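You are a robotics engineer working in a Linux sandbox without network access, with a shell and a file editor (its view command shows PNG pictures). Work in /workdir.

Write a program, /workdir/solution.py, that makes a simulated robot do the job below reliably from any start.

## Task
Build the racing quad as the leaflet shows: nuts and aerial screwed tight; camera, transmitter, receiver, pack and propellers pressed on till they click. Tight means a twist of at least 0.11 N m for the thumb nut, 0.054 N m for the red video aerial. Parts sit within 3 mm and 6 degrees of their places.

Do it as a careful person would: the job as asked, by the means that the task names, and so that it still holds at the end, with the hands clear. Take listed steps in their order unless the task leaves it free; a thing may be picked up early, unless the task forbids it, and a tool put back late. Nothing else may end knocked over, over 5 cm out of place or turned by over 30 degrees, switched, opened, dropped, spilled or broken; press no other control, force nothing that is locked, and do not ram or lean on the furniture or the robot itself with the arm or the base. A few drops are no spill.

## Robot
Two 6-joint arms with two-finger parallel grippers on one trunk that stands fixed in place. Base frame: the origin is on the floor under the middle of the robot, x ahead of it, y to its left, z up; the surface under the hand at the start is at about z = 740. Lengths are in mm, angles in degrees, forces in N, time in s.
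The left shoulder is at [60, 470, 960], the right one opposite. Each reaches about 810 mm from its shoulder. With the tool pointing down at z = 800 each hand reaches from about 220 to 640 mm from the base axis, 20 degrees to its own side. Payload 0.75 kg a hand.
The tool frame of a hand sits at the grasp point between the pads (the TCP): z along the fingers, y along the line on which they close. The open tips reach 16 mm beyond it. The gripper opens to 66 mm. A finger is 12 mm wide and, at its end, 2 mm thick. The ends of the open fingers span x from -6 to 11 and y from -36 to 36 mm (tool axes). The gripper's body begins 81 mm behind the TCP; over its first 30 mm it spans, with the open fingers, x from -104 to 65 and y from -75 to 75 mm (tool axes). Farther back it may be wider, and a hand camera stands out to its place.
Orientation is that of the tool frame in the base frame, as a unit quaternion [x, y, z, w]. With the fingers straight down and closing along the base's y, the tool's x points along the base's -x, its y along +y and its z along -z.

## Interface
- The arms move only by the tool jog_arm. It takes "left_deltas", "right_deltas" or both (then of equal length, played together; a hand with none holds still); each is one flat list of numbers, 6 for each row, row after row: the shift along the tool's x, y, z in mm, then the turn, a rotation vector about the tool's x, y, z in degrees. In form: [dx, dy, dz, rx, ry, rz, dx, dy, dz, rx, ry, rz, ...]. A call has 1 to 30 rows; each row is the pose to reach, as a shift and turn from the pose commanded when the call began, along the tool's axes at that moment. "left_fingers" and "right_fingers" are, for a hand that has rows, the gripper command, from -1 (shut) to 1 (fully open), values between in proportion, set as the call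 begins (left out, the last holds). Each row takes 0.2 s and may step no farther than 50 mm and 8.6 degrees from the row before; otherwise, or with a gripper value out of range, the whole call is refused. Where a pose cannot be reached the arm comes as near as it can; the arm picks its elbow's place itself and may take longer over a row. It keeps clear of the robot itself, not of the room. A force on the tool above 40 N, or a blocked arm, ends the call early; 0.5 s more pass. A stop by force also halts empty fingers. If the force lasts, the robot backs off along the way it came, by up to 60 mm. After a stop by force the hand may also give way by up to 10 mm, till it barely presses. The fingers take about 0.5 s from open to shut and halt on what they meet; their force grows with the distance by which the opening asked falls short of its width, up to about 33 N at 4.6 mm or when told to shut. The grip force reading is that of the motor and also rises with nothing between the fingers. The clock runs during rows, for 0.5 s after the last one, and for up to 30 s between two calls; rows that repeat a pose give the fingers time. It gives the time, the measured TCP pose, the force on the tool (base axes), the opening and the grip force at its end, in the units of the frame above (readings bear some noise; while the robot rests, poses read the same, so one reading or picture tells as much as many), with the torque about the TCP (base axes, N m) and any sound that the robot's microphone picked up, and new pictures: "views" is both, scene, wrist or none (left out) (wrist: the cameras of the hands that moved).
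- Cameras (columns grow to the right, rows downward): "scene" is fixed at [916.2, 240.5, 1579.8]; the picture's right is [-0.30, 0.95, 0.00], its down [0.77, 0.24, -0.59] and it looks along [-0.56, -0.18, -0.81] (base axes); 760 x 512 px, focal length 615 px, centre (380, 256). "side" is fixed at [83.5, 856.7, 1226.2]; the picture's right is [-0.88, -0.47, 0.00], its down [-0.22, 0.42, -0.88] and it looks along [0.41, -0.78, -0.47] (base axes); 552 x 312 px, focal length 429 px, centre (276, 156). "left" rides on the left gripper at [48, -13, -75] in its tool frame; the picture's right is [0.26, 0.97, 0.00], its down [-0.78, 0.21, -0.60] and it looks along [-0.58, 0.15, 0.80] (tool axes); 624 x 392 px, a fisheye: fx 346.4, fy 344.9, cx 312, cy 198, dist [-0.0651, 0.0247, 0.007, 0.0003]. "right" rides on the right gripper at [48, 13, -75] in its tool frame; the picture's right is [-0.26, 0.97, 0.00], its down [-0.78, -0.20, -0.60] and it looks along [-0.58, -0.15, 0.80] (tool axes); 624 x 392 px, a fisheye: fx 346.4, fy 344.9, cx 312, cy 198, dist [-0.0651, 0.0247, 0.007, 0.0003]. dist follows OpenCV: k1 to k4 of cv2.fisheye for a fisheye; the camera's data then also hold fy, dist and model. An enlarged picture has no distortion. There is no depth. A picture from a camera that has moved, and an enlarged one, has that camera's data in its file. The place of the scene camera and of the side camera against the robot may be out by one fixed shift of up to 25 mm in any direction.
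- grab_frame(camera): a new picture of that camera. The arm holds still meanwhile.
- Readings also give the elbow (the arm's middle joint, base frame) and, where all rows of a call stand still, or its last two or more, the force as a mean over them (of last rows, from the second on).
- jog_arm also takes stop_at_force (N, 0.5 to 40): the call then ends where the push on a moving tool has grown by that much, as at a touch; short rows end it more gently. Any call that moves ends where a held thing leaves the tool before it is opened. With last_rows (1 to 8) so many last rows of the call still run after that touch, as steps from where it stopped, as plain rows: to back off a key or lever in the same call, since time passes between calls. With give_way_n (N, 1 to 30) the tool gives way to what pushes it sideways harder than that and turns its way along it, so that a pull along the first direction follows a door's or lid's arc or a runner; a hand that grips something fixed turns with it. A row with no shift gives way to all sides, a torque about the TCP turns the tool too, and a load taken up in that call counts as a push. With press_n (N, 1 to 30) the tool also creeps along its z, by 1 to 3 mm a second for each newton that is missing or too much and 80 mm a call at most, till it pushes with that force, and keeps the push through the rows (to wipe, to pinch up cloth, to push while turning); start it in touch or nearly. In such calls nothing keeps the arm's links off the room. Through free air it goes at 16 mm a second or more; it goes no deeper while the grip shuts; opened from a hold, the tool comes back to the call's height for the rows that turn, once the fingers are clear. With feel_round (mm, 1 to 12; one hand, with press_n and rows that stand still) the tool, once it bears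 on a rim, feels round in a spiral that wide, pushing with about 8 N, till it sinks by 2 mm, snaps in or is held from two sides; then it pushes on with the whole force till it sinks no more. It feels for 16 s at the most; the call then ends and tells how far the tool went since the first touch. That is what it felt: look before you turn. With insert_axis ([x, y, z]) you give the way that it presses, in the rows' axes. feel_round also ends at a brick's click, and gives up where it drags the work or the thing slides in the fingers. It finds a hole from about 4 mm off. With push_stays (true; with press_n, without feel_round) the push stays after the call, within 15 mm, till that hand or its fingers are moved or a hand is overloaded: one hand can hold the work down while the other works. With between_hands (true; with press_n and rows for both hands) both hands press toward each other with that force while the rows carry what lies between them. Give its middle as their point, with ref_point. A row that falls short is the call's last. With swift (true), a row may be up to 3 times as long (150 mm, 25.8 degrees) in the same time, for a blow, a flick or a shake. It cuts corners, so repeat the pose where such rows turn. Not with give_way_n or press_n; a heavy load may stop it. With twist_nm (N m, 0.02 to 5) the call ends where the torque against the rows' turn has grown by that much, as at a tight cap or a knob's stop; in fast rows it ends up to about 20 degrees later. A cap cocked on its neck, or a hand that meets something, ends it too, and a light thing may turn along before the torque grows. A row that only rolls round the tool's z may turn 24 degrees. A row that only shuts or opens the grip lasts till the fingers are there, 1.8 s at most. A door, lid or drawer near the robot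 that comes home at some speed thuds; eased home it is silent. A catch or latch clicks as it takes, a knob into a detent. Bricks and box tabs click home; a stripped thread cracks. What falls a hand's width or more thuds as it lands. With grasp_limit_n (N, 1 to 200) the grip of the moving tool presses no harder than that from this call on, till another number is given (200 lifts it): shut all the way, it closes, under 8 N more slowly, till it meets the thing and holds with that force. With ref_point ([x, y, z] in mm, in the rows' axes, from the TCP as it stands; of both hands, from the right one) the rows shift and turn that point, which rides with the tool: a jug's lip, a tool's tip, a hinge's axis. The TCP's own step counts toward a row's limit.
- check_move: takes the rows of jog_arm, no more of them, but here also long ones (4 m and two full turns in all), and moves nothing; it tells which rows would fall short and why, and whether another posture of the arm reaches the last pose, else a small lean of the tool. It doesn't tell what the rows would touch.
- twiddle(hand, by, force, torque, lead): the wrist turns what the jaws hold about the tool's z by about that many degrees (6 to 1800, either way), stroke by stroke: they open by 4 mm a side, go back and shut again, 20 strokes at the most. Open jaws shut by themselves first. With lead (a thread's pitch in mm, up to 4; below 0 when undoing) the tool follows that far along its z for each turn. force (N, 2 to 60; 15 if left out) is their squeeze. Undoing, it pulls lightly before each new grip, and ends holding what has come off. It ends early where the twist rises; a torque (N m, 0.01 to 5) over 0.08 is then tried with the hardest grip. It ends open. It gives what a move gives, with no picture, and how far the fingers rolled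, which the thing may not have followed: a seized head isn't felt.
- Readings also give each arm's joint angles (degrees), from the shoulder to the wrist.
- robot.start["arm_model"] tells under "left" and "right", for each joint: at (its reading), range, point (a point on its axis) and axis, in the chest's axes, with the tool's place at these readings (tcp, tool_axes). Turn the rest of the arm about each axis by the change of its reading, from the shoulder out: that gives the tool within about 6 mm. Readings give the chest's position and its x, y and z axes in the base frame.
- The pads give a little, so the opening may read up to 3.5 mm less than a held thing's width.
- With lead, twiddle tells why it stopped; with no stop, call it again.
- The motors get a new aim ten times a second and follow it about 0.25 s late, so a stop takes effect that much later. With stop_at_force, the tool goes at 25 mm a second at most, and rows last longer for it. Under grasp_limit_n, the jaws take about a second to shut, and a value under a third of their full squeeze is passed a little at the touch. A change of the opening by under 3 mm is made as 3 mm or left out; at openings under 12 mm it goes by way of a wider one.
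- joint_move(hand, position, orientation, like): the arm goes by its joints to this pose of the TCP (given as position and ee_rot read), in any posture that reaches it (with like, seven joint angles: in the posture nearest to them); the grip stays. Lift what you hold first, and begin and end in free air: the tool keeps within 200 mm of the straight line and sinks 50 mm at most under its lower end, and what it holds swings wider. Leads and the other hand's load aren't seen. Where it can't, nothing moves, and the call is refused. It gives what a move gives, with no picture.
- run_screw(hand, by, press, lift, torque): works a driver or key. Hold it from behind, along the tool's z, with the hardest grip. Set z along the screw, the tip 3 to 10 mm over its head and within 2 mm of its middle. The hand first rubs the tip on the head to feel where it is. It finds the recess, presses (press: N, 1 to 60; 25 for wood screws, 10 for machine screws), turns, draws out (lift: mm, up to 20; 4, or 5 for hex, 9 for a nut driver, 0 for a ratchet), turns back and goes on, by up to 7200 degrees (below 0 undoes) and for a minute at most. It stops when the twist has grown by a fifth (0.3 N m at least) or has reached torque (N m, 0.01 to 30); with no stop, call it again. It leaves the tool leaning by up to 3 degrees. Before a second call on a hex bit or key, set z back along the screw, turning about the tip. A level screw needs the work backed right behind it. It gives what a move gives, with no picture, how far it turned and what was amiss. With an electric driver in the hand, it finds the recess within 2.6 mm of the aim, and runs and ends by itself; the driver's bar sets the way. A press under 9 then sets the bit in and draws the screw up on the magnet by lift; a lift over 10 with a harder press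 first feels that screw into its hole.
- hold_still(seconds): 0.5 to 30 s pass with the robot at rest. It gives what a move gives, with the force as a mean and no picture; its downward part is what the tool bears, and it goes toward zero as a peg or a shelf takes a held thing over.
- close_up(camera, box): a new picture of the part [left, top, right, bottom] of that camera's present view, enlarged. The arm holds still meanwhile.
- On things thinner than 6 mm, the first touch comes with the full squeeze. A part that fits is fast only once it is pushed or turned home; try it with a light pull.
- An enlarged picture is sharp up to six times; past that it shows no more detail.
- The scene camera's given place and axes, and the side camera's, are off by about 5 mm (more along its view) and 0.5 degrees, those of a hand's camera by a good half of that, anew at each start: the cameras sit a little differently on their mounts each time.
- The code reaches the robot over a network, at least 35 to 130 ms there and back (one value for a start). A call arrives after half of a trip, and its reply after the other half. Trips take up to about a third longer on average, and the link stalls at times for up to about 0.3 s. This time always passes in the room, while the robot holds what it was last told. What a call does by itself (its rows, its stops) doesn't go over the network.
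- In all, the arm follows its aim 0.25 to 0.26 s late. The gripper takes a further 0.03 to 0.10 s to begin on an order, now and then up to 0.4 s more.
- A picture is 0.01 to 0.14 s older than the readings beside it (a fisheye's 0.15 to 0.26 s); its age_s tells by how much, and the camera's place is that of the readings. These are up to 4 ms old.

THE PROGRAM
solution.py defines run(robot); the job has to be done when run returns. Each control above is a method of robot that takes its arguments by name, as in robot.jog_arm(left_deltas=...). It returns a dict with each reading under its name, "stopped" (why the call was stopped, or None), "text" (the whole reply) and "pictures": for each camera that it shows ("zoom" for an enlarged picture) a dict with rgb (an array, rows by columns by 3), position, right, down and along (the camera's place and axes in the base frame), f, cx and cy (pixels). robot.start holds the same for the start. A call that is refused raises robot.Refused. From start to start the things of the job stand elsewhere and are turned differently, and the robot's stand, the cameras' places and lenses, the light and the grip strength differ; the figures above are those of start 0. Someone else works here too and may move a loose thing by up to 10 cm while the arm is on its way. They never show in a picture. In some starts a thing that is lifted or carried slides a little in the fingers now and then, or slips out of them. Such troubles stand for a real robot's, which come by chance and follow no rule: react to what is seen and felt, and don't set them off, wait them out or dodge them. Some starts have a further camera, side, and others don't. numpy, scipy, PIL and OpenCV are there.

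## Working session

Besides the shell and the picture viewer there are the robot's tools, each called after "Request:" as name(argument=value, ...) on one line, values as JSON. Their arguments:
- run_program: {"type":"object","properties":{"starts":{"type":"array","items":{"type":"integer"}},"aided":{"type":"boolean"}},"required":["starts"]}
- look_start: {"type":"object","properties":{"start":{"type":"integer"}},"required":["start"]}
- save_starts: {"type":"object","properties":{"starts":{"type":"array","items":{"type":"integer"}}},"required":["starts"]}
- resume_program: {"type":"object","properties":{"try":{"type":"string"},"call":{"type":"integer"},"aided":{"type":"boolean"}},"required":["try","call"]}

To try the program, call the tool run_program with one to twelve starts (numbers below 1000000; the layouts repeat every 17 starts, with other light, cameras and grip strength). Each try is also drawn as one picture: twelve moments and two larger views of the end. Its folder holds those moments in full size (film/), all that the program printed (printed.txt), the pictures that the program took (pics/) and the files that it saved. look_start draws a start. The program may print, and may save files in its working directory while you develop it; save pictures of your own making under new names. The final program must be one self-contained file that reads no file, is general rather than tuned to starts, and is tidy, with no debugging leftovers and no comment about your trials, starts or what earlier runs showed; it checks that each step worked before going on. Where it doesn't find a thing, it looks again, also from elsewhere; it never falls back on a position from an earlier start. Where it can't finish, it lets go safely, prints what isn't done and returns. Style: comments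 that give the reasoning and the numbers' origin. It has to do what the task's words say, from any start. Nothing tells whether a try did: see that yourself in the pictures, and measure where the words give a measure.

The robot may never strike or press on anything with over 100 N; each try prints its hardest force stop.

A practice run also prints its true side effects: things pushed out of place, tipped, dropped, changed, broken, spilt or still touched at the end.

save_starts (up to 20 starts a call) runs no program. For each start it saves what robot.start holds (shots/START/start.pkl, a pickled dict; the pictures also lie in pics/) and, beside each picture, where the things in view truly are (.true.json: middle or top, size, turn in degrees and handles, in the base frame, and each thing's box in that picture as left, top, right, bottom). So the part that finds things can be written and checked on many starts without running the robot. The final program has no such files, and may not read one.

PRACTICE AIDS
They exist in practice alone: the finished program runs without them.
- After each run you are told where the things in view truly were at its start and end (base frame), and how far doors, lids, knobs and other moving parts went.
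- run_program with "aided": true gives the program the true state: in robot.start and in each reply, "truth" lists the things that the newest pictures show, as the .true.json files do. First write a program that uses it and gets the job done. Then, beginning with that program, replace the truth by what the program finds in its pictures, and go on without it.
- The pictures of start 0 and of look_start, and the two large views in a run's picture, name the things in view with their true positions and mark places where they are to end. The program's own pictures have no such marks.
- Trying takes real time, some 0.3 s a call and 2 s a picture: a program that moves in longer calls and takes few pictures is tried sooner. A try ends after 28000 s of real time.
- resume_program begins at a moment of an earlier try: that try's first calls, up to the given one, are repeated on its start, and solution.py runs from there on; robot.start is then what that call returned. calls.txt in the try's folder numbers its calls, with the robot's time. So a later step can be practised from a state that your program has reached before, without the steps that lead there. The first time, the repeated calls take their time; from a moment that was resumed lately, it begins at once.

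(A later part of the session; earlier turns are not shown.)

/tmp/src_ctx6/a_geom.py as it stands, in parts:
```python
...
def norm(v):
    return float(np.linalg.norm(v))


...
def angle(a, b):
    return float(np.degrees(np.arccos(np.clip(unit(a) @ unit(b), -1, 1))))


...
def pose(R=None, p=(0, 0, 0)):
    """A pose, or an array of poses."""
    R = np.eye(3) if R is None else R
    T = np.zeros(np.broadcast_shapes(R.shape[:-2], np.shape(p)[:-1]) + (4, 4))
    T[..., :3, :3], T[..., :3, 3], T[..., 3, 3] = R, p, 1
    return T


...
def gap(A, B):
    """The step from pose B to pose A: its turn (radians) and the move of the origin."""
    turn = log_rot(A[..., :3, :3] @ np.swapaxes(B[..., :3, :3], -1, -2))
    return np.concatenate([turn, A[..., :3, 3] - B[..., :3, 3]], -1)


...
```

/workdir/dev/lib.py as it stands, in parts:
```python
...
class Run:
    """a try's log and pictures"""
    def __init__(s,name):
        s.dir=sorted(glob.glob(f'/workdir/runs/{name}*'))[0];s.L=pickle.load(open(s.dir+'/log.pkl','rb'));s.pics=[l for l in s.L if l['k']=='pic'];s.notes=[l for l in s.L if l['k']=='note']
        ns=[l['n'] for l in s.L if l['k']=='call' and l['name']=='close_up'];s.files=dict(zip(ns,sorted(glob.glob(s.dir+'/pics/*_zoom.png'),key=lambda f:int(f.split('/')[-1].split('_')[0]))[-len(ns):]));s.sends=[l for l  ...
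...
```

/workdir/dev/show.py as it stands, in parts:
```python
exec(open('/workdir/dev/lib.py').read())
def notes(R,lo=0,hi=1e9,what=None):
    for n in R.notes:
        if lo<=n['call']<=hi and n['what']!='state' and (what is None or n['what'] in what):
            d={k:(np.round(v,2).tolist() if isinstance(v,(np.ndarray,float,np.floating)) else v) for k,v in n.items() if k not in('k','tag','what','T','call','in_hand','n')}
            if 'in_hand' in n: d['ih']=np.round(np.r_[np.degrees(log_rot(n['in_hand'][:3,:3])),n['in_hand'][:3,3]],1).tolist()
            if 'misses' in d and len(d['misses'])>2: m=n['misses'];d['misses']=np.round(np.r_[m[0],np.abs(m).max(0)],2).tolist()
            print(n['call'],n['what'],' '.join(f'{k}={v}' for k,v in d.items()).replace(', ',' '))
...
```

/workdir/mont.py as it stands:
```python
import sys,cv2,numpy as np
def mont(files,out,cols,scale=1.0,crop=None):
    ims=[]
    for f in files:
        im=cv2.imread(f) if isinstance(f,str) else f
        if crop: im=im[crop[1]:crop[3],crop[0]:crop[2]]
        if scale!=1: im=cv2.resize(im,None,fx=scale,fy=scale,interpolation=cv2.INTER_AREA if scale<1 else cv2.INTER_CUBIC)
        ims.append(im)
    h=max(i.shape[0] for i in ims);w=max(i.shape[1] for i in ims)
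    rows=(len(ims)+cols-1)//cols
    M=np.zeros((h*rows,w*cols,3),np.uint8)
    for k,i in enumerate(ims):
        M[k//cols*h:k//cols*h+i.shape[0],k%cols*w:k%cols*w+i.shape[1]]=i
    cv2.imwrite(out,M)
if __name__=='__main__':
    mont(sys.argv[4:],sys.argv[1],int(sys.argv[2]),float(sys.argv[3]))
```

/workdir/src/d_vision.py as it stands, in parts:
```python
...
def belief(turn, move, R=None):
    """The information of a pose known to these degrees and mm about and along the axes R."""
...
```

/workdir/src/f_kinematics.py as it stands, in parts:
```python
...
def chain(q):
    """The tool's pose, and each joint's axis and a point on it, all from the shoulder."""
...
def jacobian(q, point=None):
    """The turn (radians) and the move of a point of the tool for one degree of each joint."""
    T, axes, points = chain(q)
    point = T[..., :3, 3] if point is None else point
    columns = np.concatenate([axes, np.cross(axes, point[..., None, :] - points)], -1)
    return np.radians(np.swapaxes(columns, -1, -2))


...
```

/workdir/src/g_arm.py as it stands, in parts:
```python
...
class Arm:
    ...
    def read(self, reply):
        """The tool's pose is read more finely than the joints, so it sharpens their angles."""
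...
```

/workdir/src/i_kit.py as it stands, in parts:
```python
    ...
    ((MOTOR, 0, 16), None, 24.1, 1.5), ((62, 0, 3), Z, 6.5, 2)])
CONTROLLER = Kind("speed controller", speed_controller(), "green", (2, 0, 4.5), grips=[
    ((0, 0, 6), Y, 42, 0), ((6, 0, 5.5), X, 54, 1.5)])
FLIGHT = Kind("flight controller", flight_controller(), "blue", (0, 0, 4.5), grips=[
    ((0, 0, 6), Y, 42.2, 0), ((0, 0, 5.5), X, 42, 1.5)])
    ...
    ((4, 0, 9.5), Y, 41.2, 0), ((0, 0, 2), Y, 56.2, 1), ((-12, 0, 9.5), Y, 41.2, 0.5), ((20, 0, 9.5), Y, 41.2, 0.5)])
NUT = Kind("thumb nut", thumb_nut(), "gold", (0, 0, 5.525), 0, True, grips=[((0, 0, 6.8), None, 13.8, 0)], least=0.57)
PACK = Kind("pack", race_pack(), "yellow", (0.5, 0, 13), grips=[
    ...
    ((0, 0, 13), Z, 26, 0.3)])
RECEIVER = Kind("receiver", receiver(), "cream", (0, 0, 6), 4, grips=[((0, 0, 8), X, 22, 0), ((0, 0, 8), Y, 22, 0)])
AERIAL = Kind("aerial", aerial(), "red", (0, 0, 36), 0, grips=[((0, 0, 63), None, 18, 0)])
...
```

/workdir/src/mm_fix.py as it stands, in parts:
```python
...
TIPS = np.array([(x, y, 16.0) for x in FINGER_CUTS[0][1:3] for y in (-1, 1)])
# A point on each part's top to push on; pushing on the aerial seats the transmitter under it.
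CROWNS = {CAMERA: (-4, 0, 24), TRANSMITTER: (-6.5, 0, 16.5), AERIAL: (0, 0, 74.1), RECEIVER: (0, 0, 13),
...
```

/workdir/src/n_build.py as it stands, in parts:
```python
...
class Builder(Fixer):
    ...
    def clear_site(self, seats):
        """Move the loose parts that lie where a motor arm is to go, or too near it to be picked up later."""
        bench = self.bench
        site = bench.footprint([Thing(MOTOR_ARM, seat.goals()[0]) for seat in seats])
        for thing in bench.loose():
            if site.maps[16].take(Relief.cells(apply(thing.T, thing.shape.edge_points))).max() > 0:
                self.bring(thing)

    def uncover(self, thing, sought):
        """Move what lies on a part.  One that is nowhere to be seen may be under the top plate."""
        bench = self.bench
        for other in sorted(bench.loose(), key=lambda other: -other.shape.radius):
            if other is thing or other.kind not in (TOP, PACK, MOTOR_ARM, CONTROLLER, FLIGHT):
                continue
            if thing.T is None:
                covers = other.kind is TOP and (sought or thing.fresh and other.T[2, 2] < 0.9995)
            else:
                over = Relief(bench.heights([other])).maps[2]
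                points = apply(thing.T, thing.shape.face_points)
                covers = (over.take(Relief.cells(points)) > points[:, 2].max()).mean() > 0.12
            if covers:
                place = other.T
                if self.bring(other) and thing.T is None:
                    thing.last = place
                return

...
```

View /workdir/pics/m.png

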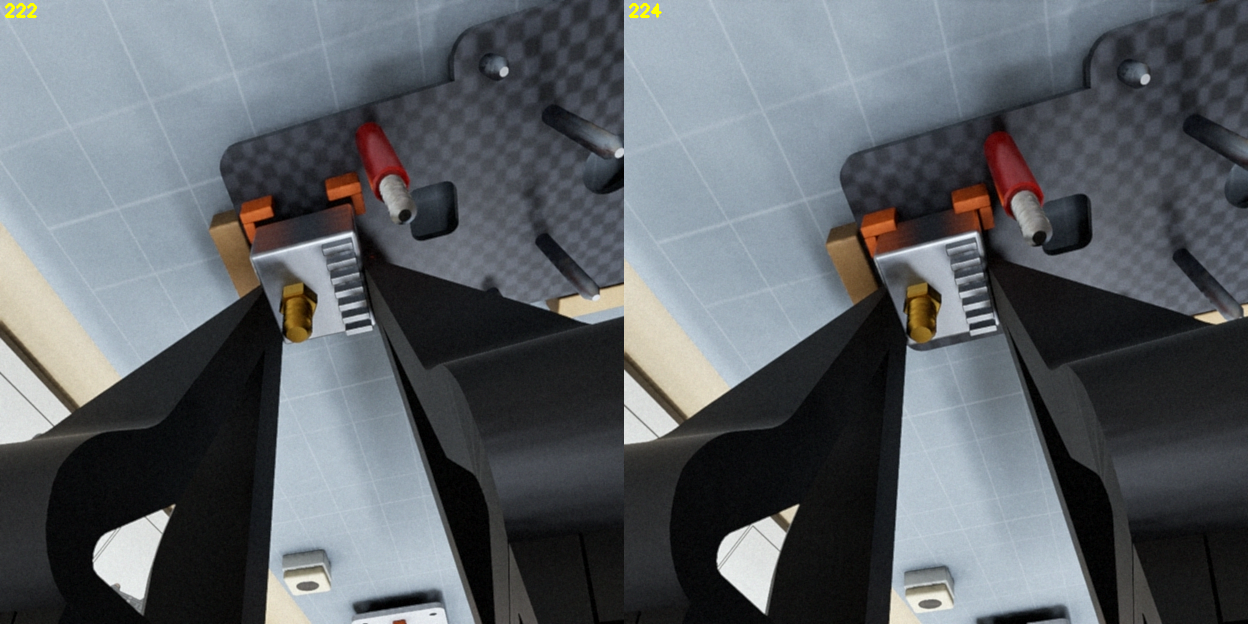

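```bash
cd /workdir && python3 dev/show.py 020_start13 290 735 hover,grip,engage,press,check,sight,down | cut -c1-170 | head -40; python3 dev/show.py 020_start0 470 700 hover,grip,engage,press,check,sight,down | cut -c1-170 | head -24
```

```text
294 sight q=0.69 off=[0.01 0.0 -0.01 0.34 0.37 -0.23]
305 hover q=0.61 off=[-0.0 -0.0 -0.0 0.05 0.03 0.27]
312 grip width=33.1 expected=34.0
326 engage misses=[1.52 -0.12 7.07 1.58 0.22 7.35] reading=7.5 force=[-0.1 -0.7 4.3]
359 engage misses=[1.13 -0.05 7.4 1.14 0.07 7.59] reading=7.39 force=[-0.9 -0.9 3.1]
385 engage misses=[1.65 -0.09 7.05 1.71 0.18 7.28] reading=7.26 force=[-0.2 -1.6 3.4]
393 engage misses=[1.66 3.08 8.82 1.79 3.25 9.24] reading=9.13 force=[-0.8 -1.0 6.5]
408 engage misses=[-0.01 -0.03 7.06 0.03 0.04 7.07] reading=7.1 force=[-0.8 -1.6 3.6]
449 engage misses=[1.04 -0.11 7.0 1.04 0.11 7.02] reading=7.2 force=[-2.0 -3.4 3.5]
475 engage misses=[0.8 -0.05 7.46 0.84 0.11 7.53] reading=7.35 force=[-1.8 -1.6 2.3]
487 sight q=0.71 off=[-0.0 0.0 0.0 -0.98 -0.05 0.17]
494 hover q=0.79 off=[-0.0 -0.0 -0.0 0.11 0.02 0.09]
500 grip width=33.1 expected=34.0
515 engage misses=[-0.04 0.3 7.28 0.06 0.33 7.5] reading=7.51 force=[0.1 0.2 2.7]
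526 engage misses=[0.46 0.27 7.52 0.55 0.4 7.74] reading=8.02 force=[0.7 0.4 1.7]
558 engage misses=[0.4 0.16 6.93 0.4 0.16 7.0] reading=7.11 force=[-1.9 -1.3 4.5]
591 engage misses=[0.97 0.31 7.41 1.01 0.36 7.55] reading=7.38 force=[0.9 0.7 2.6]
599 engage misses=[-0.98 0.3 6.83 1.11 0.49 6.98] reading=7.15 force=[-1.3 -2.0 3.6]
631 engage misses=[1.73 0.26 6.19 1.82 0.38 6.21] reading=6.42 force=[1.0 1.1 1.6]
632 press force=6 read=[-0.89 -1.35 5.24] heard=None at=[483.22 -59.19 811.83]
633 press force=12 read=[1.08 0.82 11.2] heard=None at=[483.26 -59.15 811.63]
634 press force=18 read=[0.77 0.62 17.09] heard=None at=[483.22 -59.09 811.57]
635 press force=24 read=[0.75 1.08 21.1] heard=None at=[483.21 -59.19 811.55]
636 press force=30 read=[-1.11 -0.79 23.35] heard=None at=[483.17 -59.24 811.43]
637 press force=35 read=[0.85 1.28 27.87] heard=None at=[483.12 -59.39 809.75]
644 check q=0.43 misses=[1.82 0.16 2.81 1.96 0.24 4.85] turn=4.84 tilt=4.83
648 sight q=0.76 off=[0.01 -0.0 0.0 -0.03 0.08 -0.02]
658 hover q=0.72 off=[-0.0 -0.0 -0.0 -0.08 0.28 -0.16]
664 grip width=33.1 expected=34.0
689 engage misses=[1.33 0.31 6.73 1.36 0.36 6.86] reading=6.75 force=[-0.6 -1.6 4.0]
700 engage misses=[-0.08 0.26 6.48 0.14 0.35 6.68] reading=6.53 force=[-0.2 0.8 4.4]
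726 engage misses=[0.15 0.23 4.76 0.25 0.36 4.94] reading=5.27 force=[-0.6 0.4 6.6]
727 press force=6 read=[0.66 0.15 9.88] heard=None at=[484.71 -60.58 814.71]
728 press force=12 read=[3.26 3.1 13.65] heard=None at=[484.55 -60.56 813.92]
729 press force=18 read=[1.42 1.35 14.61] heard=snap at=[483.41 -60.98 810.08]
475 sight q=0.8 off=[-0.0 -0.0 -0.0 -0.06 -0.68 0.38]
482 hover q=0.68 off=[0.0 0.0 -0.0 0.25 0.03 0.26]
488 grip width=33.2 expected=34.0
502 engage misses=[1.02 0.13 6.75 1.02 0.14 6.85] reading=6.8 force=[-1.7 1.8 4.2]
523 engage misses=[1.25 0.08 7.39 1.29 0.13 7.65] reading=7.81 force=[-1.3 0.9 2.8]
529 engage misses=[1.94 0.11 6.03 2.05 0.27 6.13] reading=6.3 force=[-1.0 0.2 3.0]
530 press force=6 read=[-0.28 -0.34 4.82] heard=None at=[471.27 99.83 814.11]
531 press force=12 read=[0.17 0.72 10.3] heard=None at=[470.37 100.04 811.63]
532 press force=18 read=[-1.18 0.29 17.46] heard=None at=[470.49 100.1 811.68]
533 press force=24 read=[-1.32 0.61 22.95] heard=None at=[470.51 100.2 811.67]
534 press force=30 read=[1.25 -1.66 26.41] heard=None at=[470.55 100.36 811.66]
535 press force=35 read=[0.32 -0.97 29.19] heard=None at=[470.53 100.41 811.67]
542 check q=0.56 misses=[1.82 0.12 2.9 1.98 0.26 5.37] turn=5.17 tilt=5.16
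546 sight q=0.8 off=[-0.0 -0.0 0.0 -0.0 -0.07 -0.14]
552 hover q=0.81 off=[-0.0 0.0 -0.0 0.56 0.24 -0.08]
558 grip width=33.2 expected=34.0
570 engage misses=[1.44 -0.14 6.71 1.56 0.31 7.1] reading=6.88 force=[-0.5 0.7 5.1]
604 engage misses=[1.06 -0.12 6.54 1.14 0.23 6.72] reading=6.61 force=[-0.6 2.0 5.3]
617 engage misses=[0.91 -0.1 6.43 0.98 0.2 6.47] reading=6.6 force=[-3.8 3.3 4.2]
642 engage misses=[1.5 -0.05 6.69 1.52 0.09 6.78] reading=6.68 force=[-1.0 1.4 4.8]
690 sight q=0.78 off=[-0.0 -0.0 0.01 -0.25 0.32 -0.23]
697 hover q=0.81 off=[0.0 -0.0 0.0 0.02 0.15 0.19]
```

```bash
cd /workdir && cat > dev/t_eng.py <<'EOF'
exec(open('/workdir/dev/lib.py').read())
ENT={'motor arm':27,'speed controller':22,'flight controller':13,'transmitter':7,'camera':6,'top plate':12,'thumb nut':9,'receiver':5,'pack':9,'aerial':7,'purple propeller':8.1,'green propeller':8.1}
rows={}
for d in sorted(glob.glob('/workdir/runs/'+sys.argv[1]+'*')):
    R=Run(d.split('/')[-1]) if not d.endswith('start1') else Run(d.split('/')[-1]);S={s['n']:s for s in R.sends}
    for i,n in enumerate(R.notes):
        if n['what']=='engage':
            a=[m for m in R.notes[:i] if m['what']=='aim'][-1];s=S[n['call']-1];T=s['tool']
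            rows.setdefault(n['tag'],[]).append(f"{d.split('start')[-1]}:{n['call']} L{angle(T[:3,2],-Z):.0f} a{a['misses'][0].round(1).tolist()} e[{n['misses'][0][0]:.1f} {n['misses'][0][1]:.1f}] h{n['misses'][:,2].max():.1f} F{n['force'][2]:.0f}".replace(', ',' '))
for k,v in rows.items():
    if len(sys.argv)>2 and k[:4] not in sys.argv[2]: continue
    print('==',k,ENT.get(k))
    for i in range(0,min(len(v),30),3): print('  ',' | '.join(v[i:i+3]))
EOF
sed -i "s#s.dir=sorted(glob.glob(f'/workdir/runs/{name}\*'))\[0\]#s.dir=sorted(glob.glob(f'/workdir/runs/{name}*'),key=len)[0]#" dev/lib.py; python3 dev/t_eng.py 020
```

```text
== transmitter 7
   0:127 L20 a[0.4 0.2 0.7] e[-0.3 0.6] h5.5 F6 | 0:169 L22 a[0.4 -0.4 0.1] e[-0.3 0.4] h4.9 F9 | 0:196 L23 a[0.2 -0.3 1.0] e[0.7 0.1] h6.3 F10
   0:206 L25 a[-0.2 -0.1 -0.7] e[0.9 -0.1] h6.4 F10 | 0:262 L24 a[0.1 0.4 -0.9] e[0.9 -0.1] h6.6 F8 | 0:298 L24 a[-0.5 0.3 -0.1] e[2.8 0.1] h6.5 F7
   0:321 L23 a[-0.2 -0.2 0.4] e[-1.0 0.3] h3.6 F6 | 13:176 L21 a[-0.4 0.3 -0.7] e[0.2 0.1] h3.4 F1 | 6:174 L4 a[0.2 0.3 -0.9] e[0.5 0.6] h6.2 F7
   6:224 L4 a[0.4 0.1 -0.7] e[0.3 0.4] h1.3 F4 | 9:128 L37 a[0.4 0.2 0.3] e[0.9 0.8] h1.3 F2
== top plate 12
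   0:400 L0 a[-0.3 -0.0 0.0] e[-0.0 0.2] h5.8 F1 | 13:232 L20 a[-0.3 -0.3 -0.4] e[-0.2 -0.0] h6.7 F0 | 15:107 L21 a[0.6 -0.2 0.4] e[0.5 1.5] h12.7 F9
   15:121 L20 a[0.1 0.4 -0.3] e[0.1 0.5] h6.6 F1 | 2:80 L11 a[0.4 -0.3 0.9] e[0.7 -0.7] h6.0 F0 | 5:129 L10 a[-0.1 -0.2 -0.2] e[1.2 -1.9] h13.4 F10
   5:148 L10 a[0.4 -0.0 0.4] e[0.7 -0.4] h6.7 F0 | 6:311 L17 a[-0.2 0.1 0.7] e[-0.1 -0.4] h7.0 F1 | 7:132 L30 a[0.1 -0.3 0.9] e[1.1 -1.0] h13.2 F10
   7:148 L29 a[0.1 -0.3 1.4] e[0.1 0.3] h5.0 F1 | 9:188 L27 a[-0.1 0.2 0.4] e[-0.3 -0.5] h4.5 F1
== receiver 5
   0:465 L34 a[-0.2 0.5 -0.5] e[-0.1 0.0] h3.3 F5 | 13:283 L30 a[-0.1 -0.1 0.5] e[-0.1 0.2] h2.4 F4 | 9:256 L17 a[-0.2 -0.5 1.0] e[0.1 0.2] h4.1 F7
   9:268 L17 a[0.4 -0.3 -0.7] e[0.6 0.1] h4.3 F10 | 9:288 L17 a[-0.0 0.1 0.6] e[0.1 0.1] h4.3 F8 | 9:297 L17 a[-0.3 -0.2 0.0] e[0.0 0.5] h4.2 F7
   9:310 L17 a[0.3 0.1 -0.5] e[-1.3 0.5] h2.8 F1
== pack 9
   0:502 L31 a[0.3 0.3 -0.9] e[1.0 0.1] h6.9 F4 | 0:523 L31 a[0.1 0.4 -0.6] e[1.2 0.1] h7.6 F3 | 0:529 L31 a[0.3 0.3 0.2] e[1.9 0.1] h6.1 F3
   0:570 L1 a[-0.2 -0.0 -0.0] e[1.4 -0.1] h7.1 F5 | 0:604 L1 a[0.4 0.3 0.2] e[1.1 -0.1] h6.7 F5 | 0:617 L0 a[0.2 -0.2 -0.2] e[0.9 -0.1] h6.5 F4
   0:642 L1 a[-0.4 0.5 -0.3] e[1.5 -0.1] h6.8 F5 | 0:741 L5 a[-0.3 0.0 -0.2] e[0.4 -0.2] h3.4 F1 | 0:776 L10 a[-0.4 -0.1 0.3] e[-0.3 -0.3] h6.5 F5
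   0:786 L10 a[0.1 -0.1 0.3] e[0.9 -0.3] h6.7 F4 | 0:816 L10 a[-0.0 -0.3 -0.2] e[1.4 -0.4] h7.1 F4 | 0:831 L10 a[0.1 -0.1 -0.6] e[1.6 -0.3] h7.2 F4
   0:842 L10 a[-0.4 0.5 0.4] e[-1.0 -0.2] h7.1 F3 | 0:861 L10 a[0.5 0.2 -0.0] e[2.0 -0.8] h5.7 F6 | 0:930 L20 a[-0.2 -0.1 -0.5] e[0.3 0.0] h7.1 F3
   0:954 L20 a[0.2 0.2 0.1] e[0.3 0.1] h7.3 F4 | 0:965 L20 a[0.0 -0.2 -0.2] e[0.9 0.0] h7.2 F3 | 0:985 L20 a[0.0 -0.5 -0.2] e[1.2 0.0] h7.0 F4
   0:1016 L20 a[0.2 0.1 0.1] e[-0.0 0.1] h6.5 F5 | 0:1027 L20 a[0.3 0.5 0.4] e[1.8 0.1] h5.7 F5 | 0:1075 L21 a[0.4 -0.2 0.2] e[1.5 0.1] h6.0 F5
   0:1119 L20 a[0.1 -0.7 0.1] e[1.8 -0.1] h6.6 F3 | 0:1149 L20 a[-0.1 -0.7 0.5] e[1.8 -0.2] h6.3 F3 | 13:326 L10 a[0.5 -0.1 1.0] e[1.5 -0.1] h7.3 F4
   13:359 L10 a[-0.2 -0.2 0.7] e[1.1 -0.0] h7.6 F3 | 13:385 L10 a[0.3 0.5 0.4] e[1.7 -0.1] h7.3 F3 | 13:393 L10 a[0.1 0.1 0.1] e[1.7 3.1] h9.2 F6
   13:408 L10 a[-0.3 0.4 0.1] e[-0.0 -0.0] h7.1 F4 | 13:449 L10 a[0.2 0.2 -0.2] e[1.0 -0.1] h7.0 F4 | 13:475 L10 a[-0.0 -0.3 -0.4] e[0.8 -0.1] h7.5 F2
== motor arm 27
   1:214 L10 a[0.2 -0.0 0.1] e[0.5 0.2] h21.3 F0 | 1:297 L9 a[-0.4 -0.2 0.3] e[1.0 0.3] h24.8 F1 | 1:331 L10 a[-0.5 0.5 1.3] e[-0.2 0.6] h21.3 F-0
   1:413 L20 a[0.2 -0.6 0.4] e[-0.8 -0.6] h21.8 F-0 | 1:467 L41 a[-0.3 -0.0 0.5] e[-0.7 -0.3] h24.3 F2 | 1:477 L43 a[0.1 -0.1 0.5] e[-0.2 0.3] h22.4 F0
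   10:134 L1 a[0.4 -0.2 2.1] e[0.5 -0.3] h20.9 F0 | 10:181 L10 a[0.3 0.1 0.9] e[0.5 -0.1] h22.0 F1 | 10:215 L29 a[0.3 0.1 1.4] e[0.3 0.3] h22.2 F2
   10:274 L0 a[-0.2 0.1 0.4] e[-0.7 0.3] h20.3 F1 | 3:159 L9 a[-0.1 0.0 -0.2] e[-0.1 -0.7] h19.1 F0 | 3:207 L10 a[0.1 -0.4 1.3] e[-0.8 0.6] h19.9 F0
   3:287 L11 a[-0.1 0.1 -0.3] e[0.2 0.7] h24.2 F1 | 3:350 L26 a[0.2 0.1 -0.7] e[-0.2 0.5] h18.8 F1
== purple propeller 8.1
   1:533 L0 a[-0.2 0.0 -0.2] e[-0.3 -0.4] h3.7 F2 | 1:798 L34 a[-0.3 -0.1 -0.8] e[-0.2 0.2] h2.2 F3 | 10:323 L9 a[0.2 -0.2 -0.2] e[-0.2 -0.3] h3.2 F3
   10:561 L2 a[-0.0 -0.4 -0.3] e[-0.2 0.0] h2.5 F1 | 3:393 L2 a[-0.2 0.3 0.5] e[-0.7 0.1] h3.3 F0 | 3:651 L25 a[-0.4 0.3 -0.1] e[0.1 -0.7] h5.4 F2
== green propeller 8.1
   1:606 L10 a[0.0 -0.0 0.1] e[0.1 -0.6] h2.9 F1 | 1:675 L10 a[-0.4 0.3 0.7] e[-0.3 0.2] h2.6 F3 | 10:393 L20 a[0.0 0.3 0.4] e[0.5 0.4] h2.4 F2
   10:448 L35 a[-0.0 0.4 0.9] e[0.3 -0.0] h3.1 F4 | 3:452 L9 a[-0.1 0.2 -0.4] e[0.1 0.0] h4.1 F2 | 3:510 L10 a[0.3 -0.1 0.1] e[-0.0 0.3] h2.9 F3
== aerial 7
   13:764 L26 a[-0.2 -0.4 0.9] e[1.4 1.6] h7.0 F8 | 13:780 L26 a[-0.0 -0.2 -0.2] e[2.0 1.3] h6.6 F9 | 13:810 L26 a[0.5 0.1 0.8] e[-0.2 1.1] h6.9 F4
   13:824 L26 a[-0.1 0.5 0.9] e[0.5 2.4] h6.8 F3 | 13:849 L27 a[0.3 -0.4 -0.6] e[0.8 1.4] h6.6 F9 | 13:865 L28 a[0.2 -0.2 0.7] e[2.7 1.7] h6.3 F11
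   13:977 L50 a[0.3 0.4 -0.4] e[0.2 0.3] h1.5 F2 | 13:1500 L56 a[-0.3 0.5 -0.3] e[-0.7 0.8] h5.2 F5 | 13:1516 L57 a[0.0 -0.3 -0.1] e[0.2 0.4] h5.4 F4
   13:1525 L58 a[-0.1 -0.2 0.3] e[-0.6 0.2] h5.3 F5 | 13:1546 L59 a[-0.3 0.3 -0.9] e[-0.5 1.4] h5.2 F3 | 13:1563 L59 a[-0.2 -0.1 -0.3] e[-1.4 0.1] h5.1 F5
   6:466 L12 a[0.0 -0.4 -0.4] e[2.5 -1.2] h2.5 F0 | 9:463 L30 a[-0.3 -0.1 0.3] e[1.0 1.1] h5.2 F1 | 9:484 L31 a[-0.1 -0.0 -2.8] e[0.3 0.7] h5.6 F0
   9:490 L31 a[0.0 0.4 -0.1] e[0.6 0.7] h6.3 F1 | 9:579 L31 a[-0.5 0.2 -0.1] e[0.7 1.3] h4.1 F1
== thumb nut 9
   15:163 L11 a[0.3 -0.0 -0.0] e[0.5 0.2] h4.4 F6 | 15:478 L36 a[0.1 -0.2 0.6] e[0.1 0.3] h4.0 F1 | 15:632 L31 a[0.0 -0.4 -0.5] e[0.0 0.2] h4.8 F1
   2:127 L10 a[-0.4 -0.0 -1.4] e[-0.4 -0.0] h3.6 F2 | 2:297 L3 a[0.3 0.4 -0.3] e[0.8 1.4] h4.1 F2 | 2:505 L18 a[-0.1 -0.0 -0.4] e[0.2 0.3] h4.6 F1
   5:182 L0 a[0.3 0.4 -0.8] e[-0.1 -0.9] h3.1 F1 | 5:389 L20 a[0.1 -0.2 0.0] e[-0.1 0.4] h3.5 F4 | 5:764 L10 a[-0.2 -0.5 -0.3] e[-0.2 0.7] h3.7 F2
   7:191 L0 a[0.0 0.1 1.5] e[-0.6 -0.3] h3.1 F6
```

```bash
cd /workdir && python3 - <<'EOF'
exec(open('/workdir/dev/lib.py').read())
for run,cs in (('020_start13',(326,359,385,408,449,475,515,526,558,599,631,689,700,726)),('020_start0',(570,604,617,642,741))):
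    R=Run(run);S={s['n']:s for s in R.sends};C={c['n']:c for c in R.calls}
    for c in cs:
        a,b=S[c-3],S[c-1];tr=lambda n:[(t['centre'],t['yaw'],t['tilt']) for t in C[n]['r']['truth'] if t['name'][:6] in('yellow','top pl')]
        n=next(n for n in R.notes if n['call']==c and n['what']=='engage')
        print(c,'read move',b['tool'][:3,3]-a['tool'][:3,3],'e',n['misses'][0],'dq',b['q']-a['q'],tr(c)[::-1])
EOF
python3 dev/show.py 020_start13 p 383 385 408 644 726 643
```

```text
326 read move [ 0.71  0.49 -5.64] e [ 1.52 -0.12  7.07] dq [ 0.01  0.27  0.66 -0.19 -1.33  0.  ] [([490.0, -50.0, 810.0], -90.0, 1), ([480.0, -49.0, 793.0], -90.0, 0)]
359 read move [ 1.58  0.52 -5.79] e [ 1.13 -0.05  7.4 ] dq [-0.12  0.49  0.17  0.03 -1.02  0.1 ] [([490.0, -50.0, 810.0], -90.0, 1), ([480.0, -50.0, 793.0], -90.0, 0)]
385 read move [ 1.26  0.34 -5.41] e [ 1.65 -0.09  7.05] dq [ 0.    0.42  0.31 -0.26 -1.01  0.25] [([490.0, -50.0, 810.0], -90.0, 1), ([480.0, -49.0, 793.0], -90.0, 0)]
408 read move [ 0.93 -0.19 -5.14] e [-0.01 -0.03  7.06] dq [-0.03  0.44  0.17 -0.22 -0.68 -0.03] [([489.0, -49.0, 810.0], -90.0, 0), ([480.0, -49.0, 793.0], -90.0, 0)]
449 read move [ 0.26  0.56 -4.52] e [ 1.04 -0.11  7.  ] dq [ 0.05  0.32  0.33 -0.19 -0.8  -0.11] [([490.0, -49.0, 810.0], -90.0, 1), ([480.0, -49.0, 793.0], -90.0, 0)]
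475 read move [ 1.34  0.44 -4.35] e [ 0.8  -0.05  7.46] dq [-0.01  0.31  0.3  -0.23 -0.93  0.02] [([490.0, -49.0, 810.0], -90.0, 1), ([479.0, -49.0, 793.0], -90.0, 0)]
515 read move [-0.47  1.57 -4.17] e [-0.04  0.3   7.28] dq [ 0.1   0.24  0.05 -0.13 -0.57  0.03] [([488.0, -49.0, 810.0], -90.0, 0), ([479.0, -49.0, 793.0], -90.0, 0)]
526 read move [ 0.87  0.77 -3.68] e [0.46 0.27 7.52] dq [ 0.01  0.01  0.74 -0.1  -1.19  0.02] [([489.0, -49.0, 811.0], -89.0, 0), ([479.0, -49.0, 793.0], -90.0, 0)]
558 read move [ 0.38  0.83 -5.69] e [0.4  0.16 6.93] dq [ 0.02  0.55  0.05  0.01 -0.66 -0.18] [([489.0, -50.0, 810.0], -90.0, 0), ([479.0, -50.0, 793.0], -90.0, 0)]
599 read move [ 0.35  1.56 -4.53] e [-0.98  0.3   6.83] dq [ 0.1   0.33  0.23 -0.12 -0.82  0.04] [([488.0, -49.0, 810.0], -89.0, 0), ([479.0, -50.0, 793.0], -89.0, 0)]
631 read move [ 1.22  1.67 -5.54] e [1.73 0.26 6.19] dq [ 0.01  0.47  0.17 -0.02 -1.12 -0.03] [([490.0, -50.0, 810.0], -89.0, 0), ([479.0, -51.0, 793.0], -89.0, 0)]
689 read move [ 1.76  0.94 -5.72] e [1.33 0.31 6.73] dq [-0.06  0.5   0.2  -0.02 -1.09 -0.4 ] [([490.0, -50.0, 810.0], -89.0, 1), ([479.0, -50.0, 793.0], -90.0, 0)]
700 read move [-0.41  0.61 -4.81] e [-0.08  0.26  6.48] dq [ 0.12  0.04  0.87 -0.21 -1.21  0.09] [([488.0, -50.0, 810.0], -89.0, 1), ([479.0, -50.0, 793.0], -90.0, 0)]
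726 read move [ 0.13  0.73 -6.28] e [0.15 0.23 4.76] dq [ 0.12  0.32  0.74 -0.28 -1.27  0.03] [([488.0, -51.0, 808.0], -89.0, 1), ([479.0, -51.0, 793.0], -90.0, 0)]
570 read move [ 1.83 -0.39 -5.31] e [ 1.44 -0.14  6.71] dq [ 0.09  0.46  0.17  0.01 -1.01 -0.14] [([491.0, 100.0, 810.0], -89.0, 1), ([480.0, 100.0, 793.0], -89.0, 0)]
604 read move [ 1.15 -0.4  -5.99] e [ 1.06 -0.12  6.54] dq [ 0.07  0.28  0.61 -0.07 -1.34 -0.18] [([490.0, 101.0, 810.0], -88.0, 1), ([480.0, 100.0, 793.0], -89.0, 0)]
617 read move [ 0.92 -0.69 -5.32] e [ 0.91 -0.1   6.43] dq [ 0.07  0.57 -0.07 -0.11 -0.62 -0.05] [([490.0, 100.0, 810.0], -89.0, 0), ([480.0, 100.0, 793.0], -89.0, 0)]
642 read move [ 2.    0.06 -5.55] e [ 1.5  -0.05  6.69] dq [ 0.17  0.31  0.41 -0.13 -1.19 -0.1 ] [([491.0, 101.0, 810.0], -89.0, 0), ([480.0, 101.0, 793.0], -89.0, 0)]
741 read move [ 0.78 -0.65 -8.3 ] e [ 0.42 -0.21  3.3 ] dq [ 0.02  0.8   0.05 -0.02 -0.74  0.01] [([487.0, 101.0, 810.0], -89.0, 5), ([479.0, 101.0, 793.0], -89.0, 0)]Traceback (most recent call last):
  File "/workdir/dev/show.py", line 18, in <module>
    if a and a[0]=='p': sheet(R,[int(x) for x in a[1:]],min(3,len(a)-1),420 if len(a)>3 else 624)
                        ~~~~~^^^^^^^^^^^^^^^^^^^^^^^^^^^^^^^^^^^^^^^^^^^^^^^^^^^^^^^^^^^^^^^^^^^^
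  File "/workdir/dev/show.py", line 15, in sheet
    def sheet(R,ns,cols=3,size=400,**k): mont([overlay(R,n,size,**k) for n in ns],'pics/m.png',cols,1)
                                               ~~~~~~~^^^^^^^^^^^^^^
  File "/workdir/dev/show.py", line 11, in overlay
    p=R.pic(n);l=next(l for l in R.pics if l['n']==n);items=[]
  File "<string>", line 28, in pic
StopIteration
```

```bash
cd /workdir && cat > dev/t_turn.py <<'EOF'
exec(open('/workdir/dev/lib.py').read())
R=Run(sys.argv[1]);lo,hi=int(sys.argv[2]),int(sys.argv[3]);C={c['n']:c for c in R.calls};ev=int(sys.argv[4]) if len(sys.argv)>4 else 1;k=0
for n in R.notes:
    if not lo<=n['call']<=hi: continue
    if n['what']=='stroke': print(n['call'],'stroke',n['side'],round(n['lean']),n['degrees']);side=n['side']
    if n['what']=='check': print(n['call'],'check q%.2f'%n['q'],n['misses'][0],'tilt %.0f'%n['tilt'])
    if n['what']=='turn':
        k+=1
        if k%ev: continue
        r=C[n['call']]['r'];T=r['truth'];name='thumb' if n['tag'][0]=='t' else 'red vi'
        p=np.array(r[side+'_position']);t=min((t for t in T if t['name'].startswith(name)),key=lambda t:norm(t['centre']-p),default=None);h=[x for x in T if x['name'].startswith('top pl' if name=='thumb' else 'video t')]
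        print(n['call'],'left %.0f step %.0f tw %.2f w%.1f gf%.0f'%(n['left'],n['step'],n['twist'],n['width'],r[side+'_grip_force']),'F',n['force'].round().astype(int),'miss',n['miss'].round(1),'off',n['off'].round(1),t and (np.array(t['centre']).astype(int),int(t['yaw']),t['tilt']),h and (np.array(h[0]['centre']).astype(int),int(h[0]['yaw'])),r.get('heard') or '')
EOF
python3 dev/t_turn.py 020_start5 160 325 | sed 's/array//g' | cut -c1-200
```

```text
184 stroke left 0 330
191 left 1984 step 330 tw -0.01 w12.4 gf16 F [ 0 -1  2] miss [ 3.  -1.  33.9] off [-0.3  0.5 -2.3] (([426,  72, 799]), 34, 0) (([480,  51, 793]), -91) 
203 left 1654 step 330 tw 0.01 w12.4 gf16 F [ 1 -1  4] miss [-0.7  2.2 -5. ] off [-0.   0.9 -1.8] (([426,  72, 798]), 76, 0) (([479,  51, 793]), -91) 
215 left 1324 step 330 tw -0.00 w12.4 gf12 F [-2  0  0] miss [-1.5  2.4 -4.2] off [-0.5  0.9 -1.4] (([426,  73, 798]), 121, 0) (([479,  51, 793]), -91) 
225 left 994 step 330 tw -0.02 w12.2 gf15 F [ 1 -1  3] miss [-1.   2.7 -3. ] off [ 0.4  1.  -2.2] (([426,  73, 797]), 167, 1) (([479,  52, 794]), -91) 
237 left 664 step 330 tw -0.01 w12.4 gf16 F [0 0 4] miss [-1.3  2.7 -4.9] off [ 0.1  0.7 -1.4] (([426,  73, 797]), -149, 0) (([479,  50, 793]), -91) 
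249 left 334 step 330 tw -0.05 w12.4 gf16 F [-1  1  2] miss [-0.6  1.3 -3.8] off [-0.4  1.3 -1.7] (([426,  73, 796]), -102, 0) (([479,  50, 793]), -91) 
257 left 150 step 184 tw -0.01 w12.4 gf13 F [0 1 3] miss [-1.1  2.1 -4.2] off [ 0.   1.5 -2.2] (([426,  73, 796]), 86, 0) (([479,  50, 793]), -91) 
268 left 135 step 15 tw -0.05 w12.1 gf24 F [ 0 -1  4] miss [-1.   2.1 -4. ] off [ 0.1 -0.  -1.1] (([426,  73, 796]), 75, 0) (([479,  50, 793]), -91) 
269 left 120 step 15 tw -0.04 w12.1 gf24 F [0 1 6] miss [-1.   2.1 -4. ] off [ 0.1  0.1 -1. ] (([426,  73, 796]), 60, 0) (([479,  50, 793]), -91) 
270 left 105 step 15 tw -0.01 w12.1 gf23 F [-2  1  5] miss [-1.   2.1 -4. ] off [-0.   0.4 -0.9] (([426,  73, 795]), 45, 0) (([479,  50, 793]), -91) 
271 left 90 step 15 tw 0.01 w12.1 gf23 F [0 0 4] miss [-1.   2.1 -4. ] off [-0.2  0.4 -0.9] (([426,  73, 795]), 30, 0) (([479,  50, 793]), -91) 
272 left 75 step 15 tw -0.04 w12.1 gf23 F [-2  1  4] miss [-1.   2.1 -4. ] off [-0.2  0.5 -0.8] (([426,  73, 795]), 16, 0) (([479,  50, 793]), -92) 
273 left 60 step 15 tw -0.08 w12.1 gf24 F [-3  2  2] miss [-1.   2.1 -4. ] off [-0.3  1.1 -0.7] (([426,  73, 795]), 3, 0) (([479,  50, 793]), -92) 
274 left 45 step 15 tw -0.14 w12.1 gf24 F [-2  1  1] miss [-1.   2.1 -4. ] off [-0.4  1.2 -0.8] (([426,  73, 795]), -9, 0) (([479,  50, 793]), -92) 
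275 left 30 step 15 tw -0.17 w12.4 gf25 F [-3  2  3] miss [-1.   2.1 -4. ] off [-1.1  1.2 -0.9] (([426,  73, 795]), -17, 0) (([479,  50, 793]), -92) 
276 left 15 step 15 tw -0.08 w12.2 gf23 F [-4  4  6] miss [-1.   2.1 -4. ] off [-2.3  1.7 -1.3] (([427,  72, 795]), -17, 0) (([480,  49, 793]), -92) 
277 left 0 step 15 tw -0.10 w11.5 gf22 F [-5  5  7] miss [-1.   2.1 -4. ] off [-3.   3.4 -1.3] (([427,  72, 795]), -18, 0) (([480,  49, 793]), -92) 
278 left -15 step 15 tw 0.08 w9.9 gf34 F [-6  8  8] miss [-1.   2.1 -4. ] off [-3.3  5.4 -2.4] (([427,  72, 795]), -19, 0) (([480,  49, 793]), -91) 
279 left -30 step 15 tw -0.07 w8.3 gf33 F [-8 10 10] miss [-1.   2.1 -4. ] off [-2.4  6.9 -3. ] (([427,  72, 795]), -19, 0) (([480,  49, 793]), -91) 
286 check q0.85 [ 0.1   0.27 -0.05] tilt 0
286 stroke left 0 330
291 left -15 step 15 tw 0.00 w12.4 gf21 F [0 0 4] miss [-0.3  1.4 30.4] off [0.  0.2 0.1] (([427,  72, 795]), -19, 0) (([480,  49, 793]), -91) 
292 left -30 step 15 tw -0.14 w12.4 gf21 F [-1  1  4] miss [-0.3  1.4 30.4] off [ 0.1 -0.2 -0. ] (([427,  72, 795]), -19, 0) (([480,  49, 793]), -92) 
293 left -45 step 15 tw -0.03 w12.8 gf22 F [ 1 -1  5] miss [-0.3  1.4 30.4] off [-0.6 -1.6 -0.1] (([427,  72, 795]), -20, 0) (([480,  49, 793]), -92) 
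294 left -60 step 15 tw -0.11 w11.7 gf33 F [ 0 -1  5] miss [-0.3  1.4 30.4] off [-2.3 -2.8 -0.2] (([427,  72, 795]), -20, 0) (([480,  49, 793]), -92) 
295 left -75 step 15 tw 0.03 w9.2 gf23 F [-3  0  7] miss [-0.3  1.4 30.4] off [-5.5 -3.2 -1. ] (([427,  73, 795]), -20, 0) (([480,  50, 793]), -92) 
302 check q0.86 [ 0.14  0.3  -0.38] tilt 1
302 stroke left 0 330
309 left -15 step 15 tw 0.02 w12.2 gf33 F [-1  1  4] miss [-0.2  0.8 29.9] off [-0.1 -0.2 -0.9] (([427,  72, 795]), -20, 0) (([480,  49, 793]), -92) 
310 left -30 step 15 tw -0.21 w12.1 gf33 F [-1  0  4] miss [-0.2  0.8 29.9] off [-0.  -0.3 -1. ] (([427,  72, 795]), -22, 0) (([480,  49, 793]), -92) 
311 left -45 step 15 tw -0.19 w12.4 gf33 F [ 1 -3  5] miss [-0.2  0.8 29.9] off [-0.6 -1.3 -1. ] (([427,  73, 795]), -26, 0) (([480,  49, 793]), -92) 
312 left -60 step 15 tw -0.03 w11.5 gf33 F [-1  0  6] miss [-0.2  0.8 29.9] off [-2.5 -2.8 -1.5] (([427,  72, 795]), -27, 0) (([480,  49, 793]), -92) 
313 left -75 step 15 tw -0.12 w11.0 gf33 F [-4  0  3] miss [-0.2  0.8 29.9] off [-4.7 -3.4 -1.7] (([427,  73, 795]), -27, 0) (([480,  49, 793]), -92) 
314 left -90 step 15 tw 0.05 w8.3 gf30 F [-6  5  7] miss [-0.2  0.8 29.9] off [-7.5 -2.2 -1.8] (([427,  73, 795]), -27, 0) (([480,  49, 793]), -92) 
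321 check q0.86 [ 0.18  0.51 -0.35] tilt 0
```

```bash
cd /workdir && python3 - <<'EOF'
exec(open('/workdir/dev/lib.py').read())
R=Run('020_start5')
q0=next(s for s in R.sends if s['n']==188)['q']
for s in R.sends:
    if 187<=s['n']<=216: print(s['n'],s['by'][:7].ljust(7),'q',(s['q']-q0).round(2),'aim',(s['aim']-q0).round(2),'z',s['tool'][:3,3].round(1),s['force'].round().astype(int),s['t'])
print(q0)
EOF
```

```text
188 settle  q [0. 0. 0. 0. 0. 0.] aim [ 0.17  0.09  0.77 -0.21 -0.64 -0.45] z [407.2  59.9 816.3] [ 0 -1  1] 441.9
189 fingers q [ 0.05  0.1   0.19 -0.21 -0.29 -0.41] aim [ 0.17  0.09  0.77 -0.21 -0.64 -0.45] z [406.9  60.  814.4] [0 0 0] 443.5
191 swing   q [  0.05   0.12   0.34  -0.18  -0.45 329.02] aim [  0.17   0.15   0.79  -0.22  -0.72 329.66] z [407.6  61.4 813.8] [ 0 -1  2] 456.0
192 fingers q [  0.08   0.24   0.26  -0.17  -0.02 329.56] aim [  0.17   0.15   0.79  -0.22  -0.72 329.66] z [406.8  62.6 813. ] [-2  3  0] 457.4
194 swing   q [ 0.13  0.29  0.51 -0.09 -0.38 -0.28] aim [ 0.17  0.15  0.8  -0.22 -0.72 -0.48] z [406.4  62.1 811. ] [-2  1  0] 469.7
195 follow  q [-0.61 -2.31 -1.1   1.8   3.93  0.78] aim [-0.81 -3.95 -1.22  1.92  3.6   1.17] z [405.7  61.9 843.4] [ 1  1 -2] 471.5
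196 settle  q [ 0.12  0.05  0.3  -0.28 -0.26 -0.57] aim [ 0.16  0.13  0.81 -0.21 -0.7  -0.57] z [406.8  60.7 814.4] [-2  2  0] 474.3
197 follow  q [-0.66 -2.31 -1.11  1.9   3.75  0.9 ] aim [-0.81 -3.95 -1.22  1.92  3.6   1.17] z [406.1  61.3 843.5] [ 1  0 -2] 476.1
198 settle  q [-0.12 -0.17  0.09  0.31 -0.19 -0.56] aim [ 0.12  0.11  0.72 -0.11 -0.63 -0.49] z [407.5  59.3 817.5] [0 0 2] 478.8
199 follow  q [-0.55 -2.2  -1.31  1.69  3.9   0.9 ] aim [-0.81 -3.95 -1.22  1.92  3.6   1.17] z [406.5  61.4 843.4] [ 0  0 -2] 480.6
200 settle  q [-0.09  0.06  0.09  0.17  0.11 -0.59] aim [ 0.16  0.17  0.71 -0.21 -0.57 -0.41] z [406.4  60.5 815.3] [0 0 0] 483.4
201 fingers q [ 0.01  0.07  0.22  0.02 -0.28 -0.37] aim [ 0.16  0.17  0.71 -0.21 -0.57 -0.41] z [407.1  60.3 814.6] [-1  0  1] 485.2
203 swing   q [  0.07   0.12   0.36  -0.1   -0.44 329.12] aim [  0.16   0.22   0.73  -0.22  -0.65 329.66] z [407.8  61.8 813.7] [ 1 -1  4] 497.5
204 fingers q [  0.06   0.32   0.28  -0.14  -0.1  329.57] aim [  0.16   0.22   0.73  -0.22  -0.65 329.66] z [406.8  62.6 812.1] [-2  2  1] 498.9
206 swing   q [ 0.1   0.38  0.32 -0.13  0.04 -0.48] aim [ 0.16  0.22  0.74 -0.21 -0.66 -0.51] z [405.7  62.3 811.2] [-3  2  0] 511.3
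207 follow  q [-0.56 -2.18 -1.09  1.62  3.62  0.9 ] aim [-0.81 -3.9  -1.2   1.92  3.53  1.17] z [406.1  61.3 842.1] [ 0 -1 -1] 513.1
208 settle  q [-0.05  0.01  0.04  0.09 -0.37 -0.44] aim [ 0.18  0.2   0.73 -0.26 -0.7  -0.32] z [407.8  59.  816.1] [1 0 2] 515.9
209 follow  q [-0.57 -2.08 -1.39  1.79  3.83  0.82] aim [-0.81 -3.9  -1.2   1.92  3.53  1.17] z [406.9  61.1 842.7] [ 0  1 -2] 517.8
210 settle  q [-0.    0.18  0.12  0.02 -0.36 -0.47] aim [ 0.2   0.21  0.74 -0.29 -0.62 -0.28] z [407.4  59.8 814.1] [ 1 -2  1] 520.6
211 follow  q [-0.69 -2.33 -1.34  2.02  3.89  0.91] aim [-0.81 -3.9  -1.2   1.92  3.53  1.17] z [406.6  60.9 844.8] [ 1  1 -1] 522.4
212 settle  q [ 0.04 -0.06  0.21 -0.11 -0.1  -0.31] aim [ 0.2   0.17  0.73 -0.29 -0.53 -0.23] z [406.8  60.4 815.8] [0 0 1] 525.1
213 fingers q [ 0.1   0.06  0.22 -0.12 -0.11 -0.19] aim [ 0.2   0.17  0.73 -0.29 -0.53 -0.23] z [407.   61.  814.7] [0 0 3] 526.7
215 swing   q [  0.07   0.19   0.27  -0.2   -0.28 329.42] aim [  0.2    0.22   0.75  -0.3   -0.61 329.66] z [407.4  61.8 813.4] [-2  0  0] 539.1
216 fingers q [  0.14   0.22   0.26  -0.28  -0.31 329.55] aim [  0.2    0.22   0.75  -0.3   -0.61 329.66] z [407.7  62.  813.2] [0 0 1] 540.4
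[ -48.54   45.87   66.      0.9    65.31 -161.53]
```

```bash
cd /workdir && python3 - <<'EOF'
exec(open('/workdir/dev/lib.py').read())
def qread(reply,side):
    sign=1 if side=='left' else -1
    q = np.delete(reply[side + "_joint angles"], 2) * np.where([1, 0, 0, 1, 0, 1], -sign, 1)
    read = pose(Rotation.from_quat(reply[side + "_ee_rot"]).as_matrix(),np.array(reply[side + "_position"]) - (60,470*sign,960))
    J, trust = jacobian(q), belief(0.04, 0.06)
    return q + np.linalg.solve(J.T @ trust @ J + np.eye(6) / 0.03 ** 2,J.T @ trust @ gap(read, chain(q)[0]))
for run in ('020_start5','020_start7'):
  R=Run(run);C={c['n']:c for c in R.calls}
  for side in ('left','right'):
    S=[s for s in R.sends if s['side']==side]
    for a,b in zip(S,S[1:]+[dict(n=R.calls[-1]['n'])]):
        if b['n']-a['n']>100:
            print(run,side,a['n'])
            for n in [a['n']+d for d in (0,1,3,6,12,25,50,100)]:
                while 'time_s' not in C[n]['r']: n+=1
                print('  ',round(C[n]['r']['time_s']-a['t']),qread(C[n]['r'],side)-a['aim'])
            break
EOF
```

```text
020_start5 right 71
   0 [-0.35  0.32 -0.02  0.51 -0.36 -0.61]
   3 [-0.41  0.28  0.06  0.54 -0.32 -0.63]
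   8 [-0.43  0.17  0.17  0.55 -0.25 -0.6 ]
   15 [-0.47  0.1   0.24  0.58 -0.23 -0.61]
   27 [-0.46  0.    0.3   0.61 -0.24 -0.61]
   81 [-0.56 -0.21  0.3   0.67 -0.18 -0.71]
   138 [-0.56 -0.22  0.31  0.71 -0.18 -0.71]
   231 [-0.56 -0.22  0.31  0.71 -0.18 -0.71]
020_start7 left 162
   0 [ 1.03  0.17  0.16 -1.2  -0.26  1.13]
   6 [ 1.04  0.08  0.27 -1.21 -0.22  1.03]
   11 [ 1.03  0.06  0.31 -1.19 -0.16  1.07]
   18 [ 0.98 -0.03  0.36 -1.17 -0.17  1.05]
   32 [ 0.92 -0.12  0.39 -1.13 -0.12  0.96]
   61 [ 0.91 -0.22  0.44 -1.1  -0.12  0.96]
   148 [ 0.91 -0.32  0.46 -1.1  -0.13  0.96]
   322 [ 0.93 -0.33  0.45 -1.11 -0.12  0.92]
```

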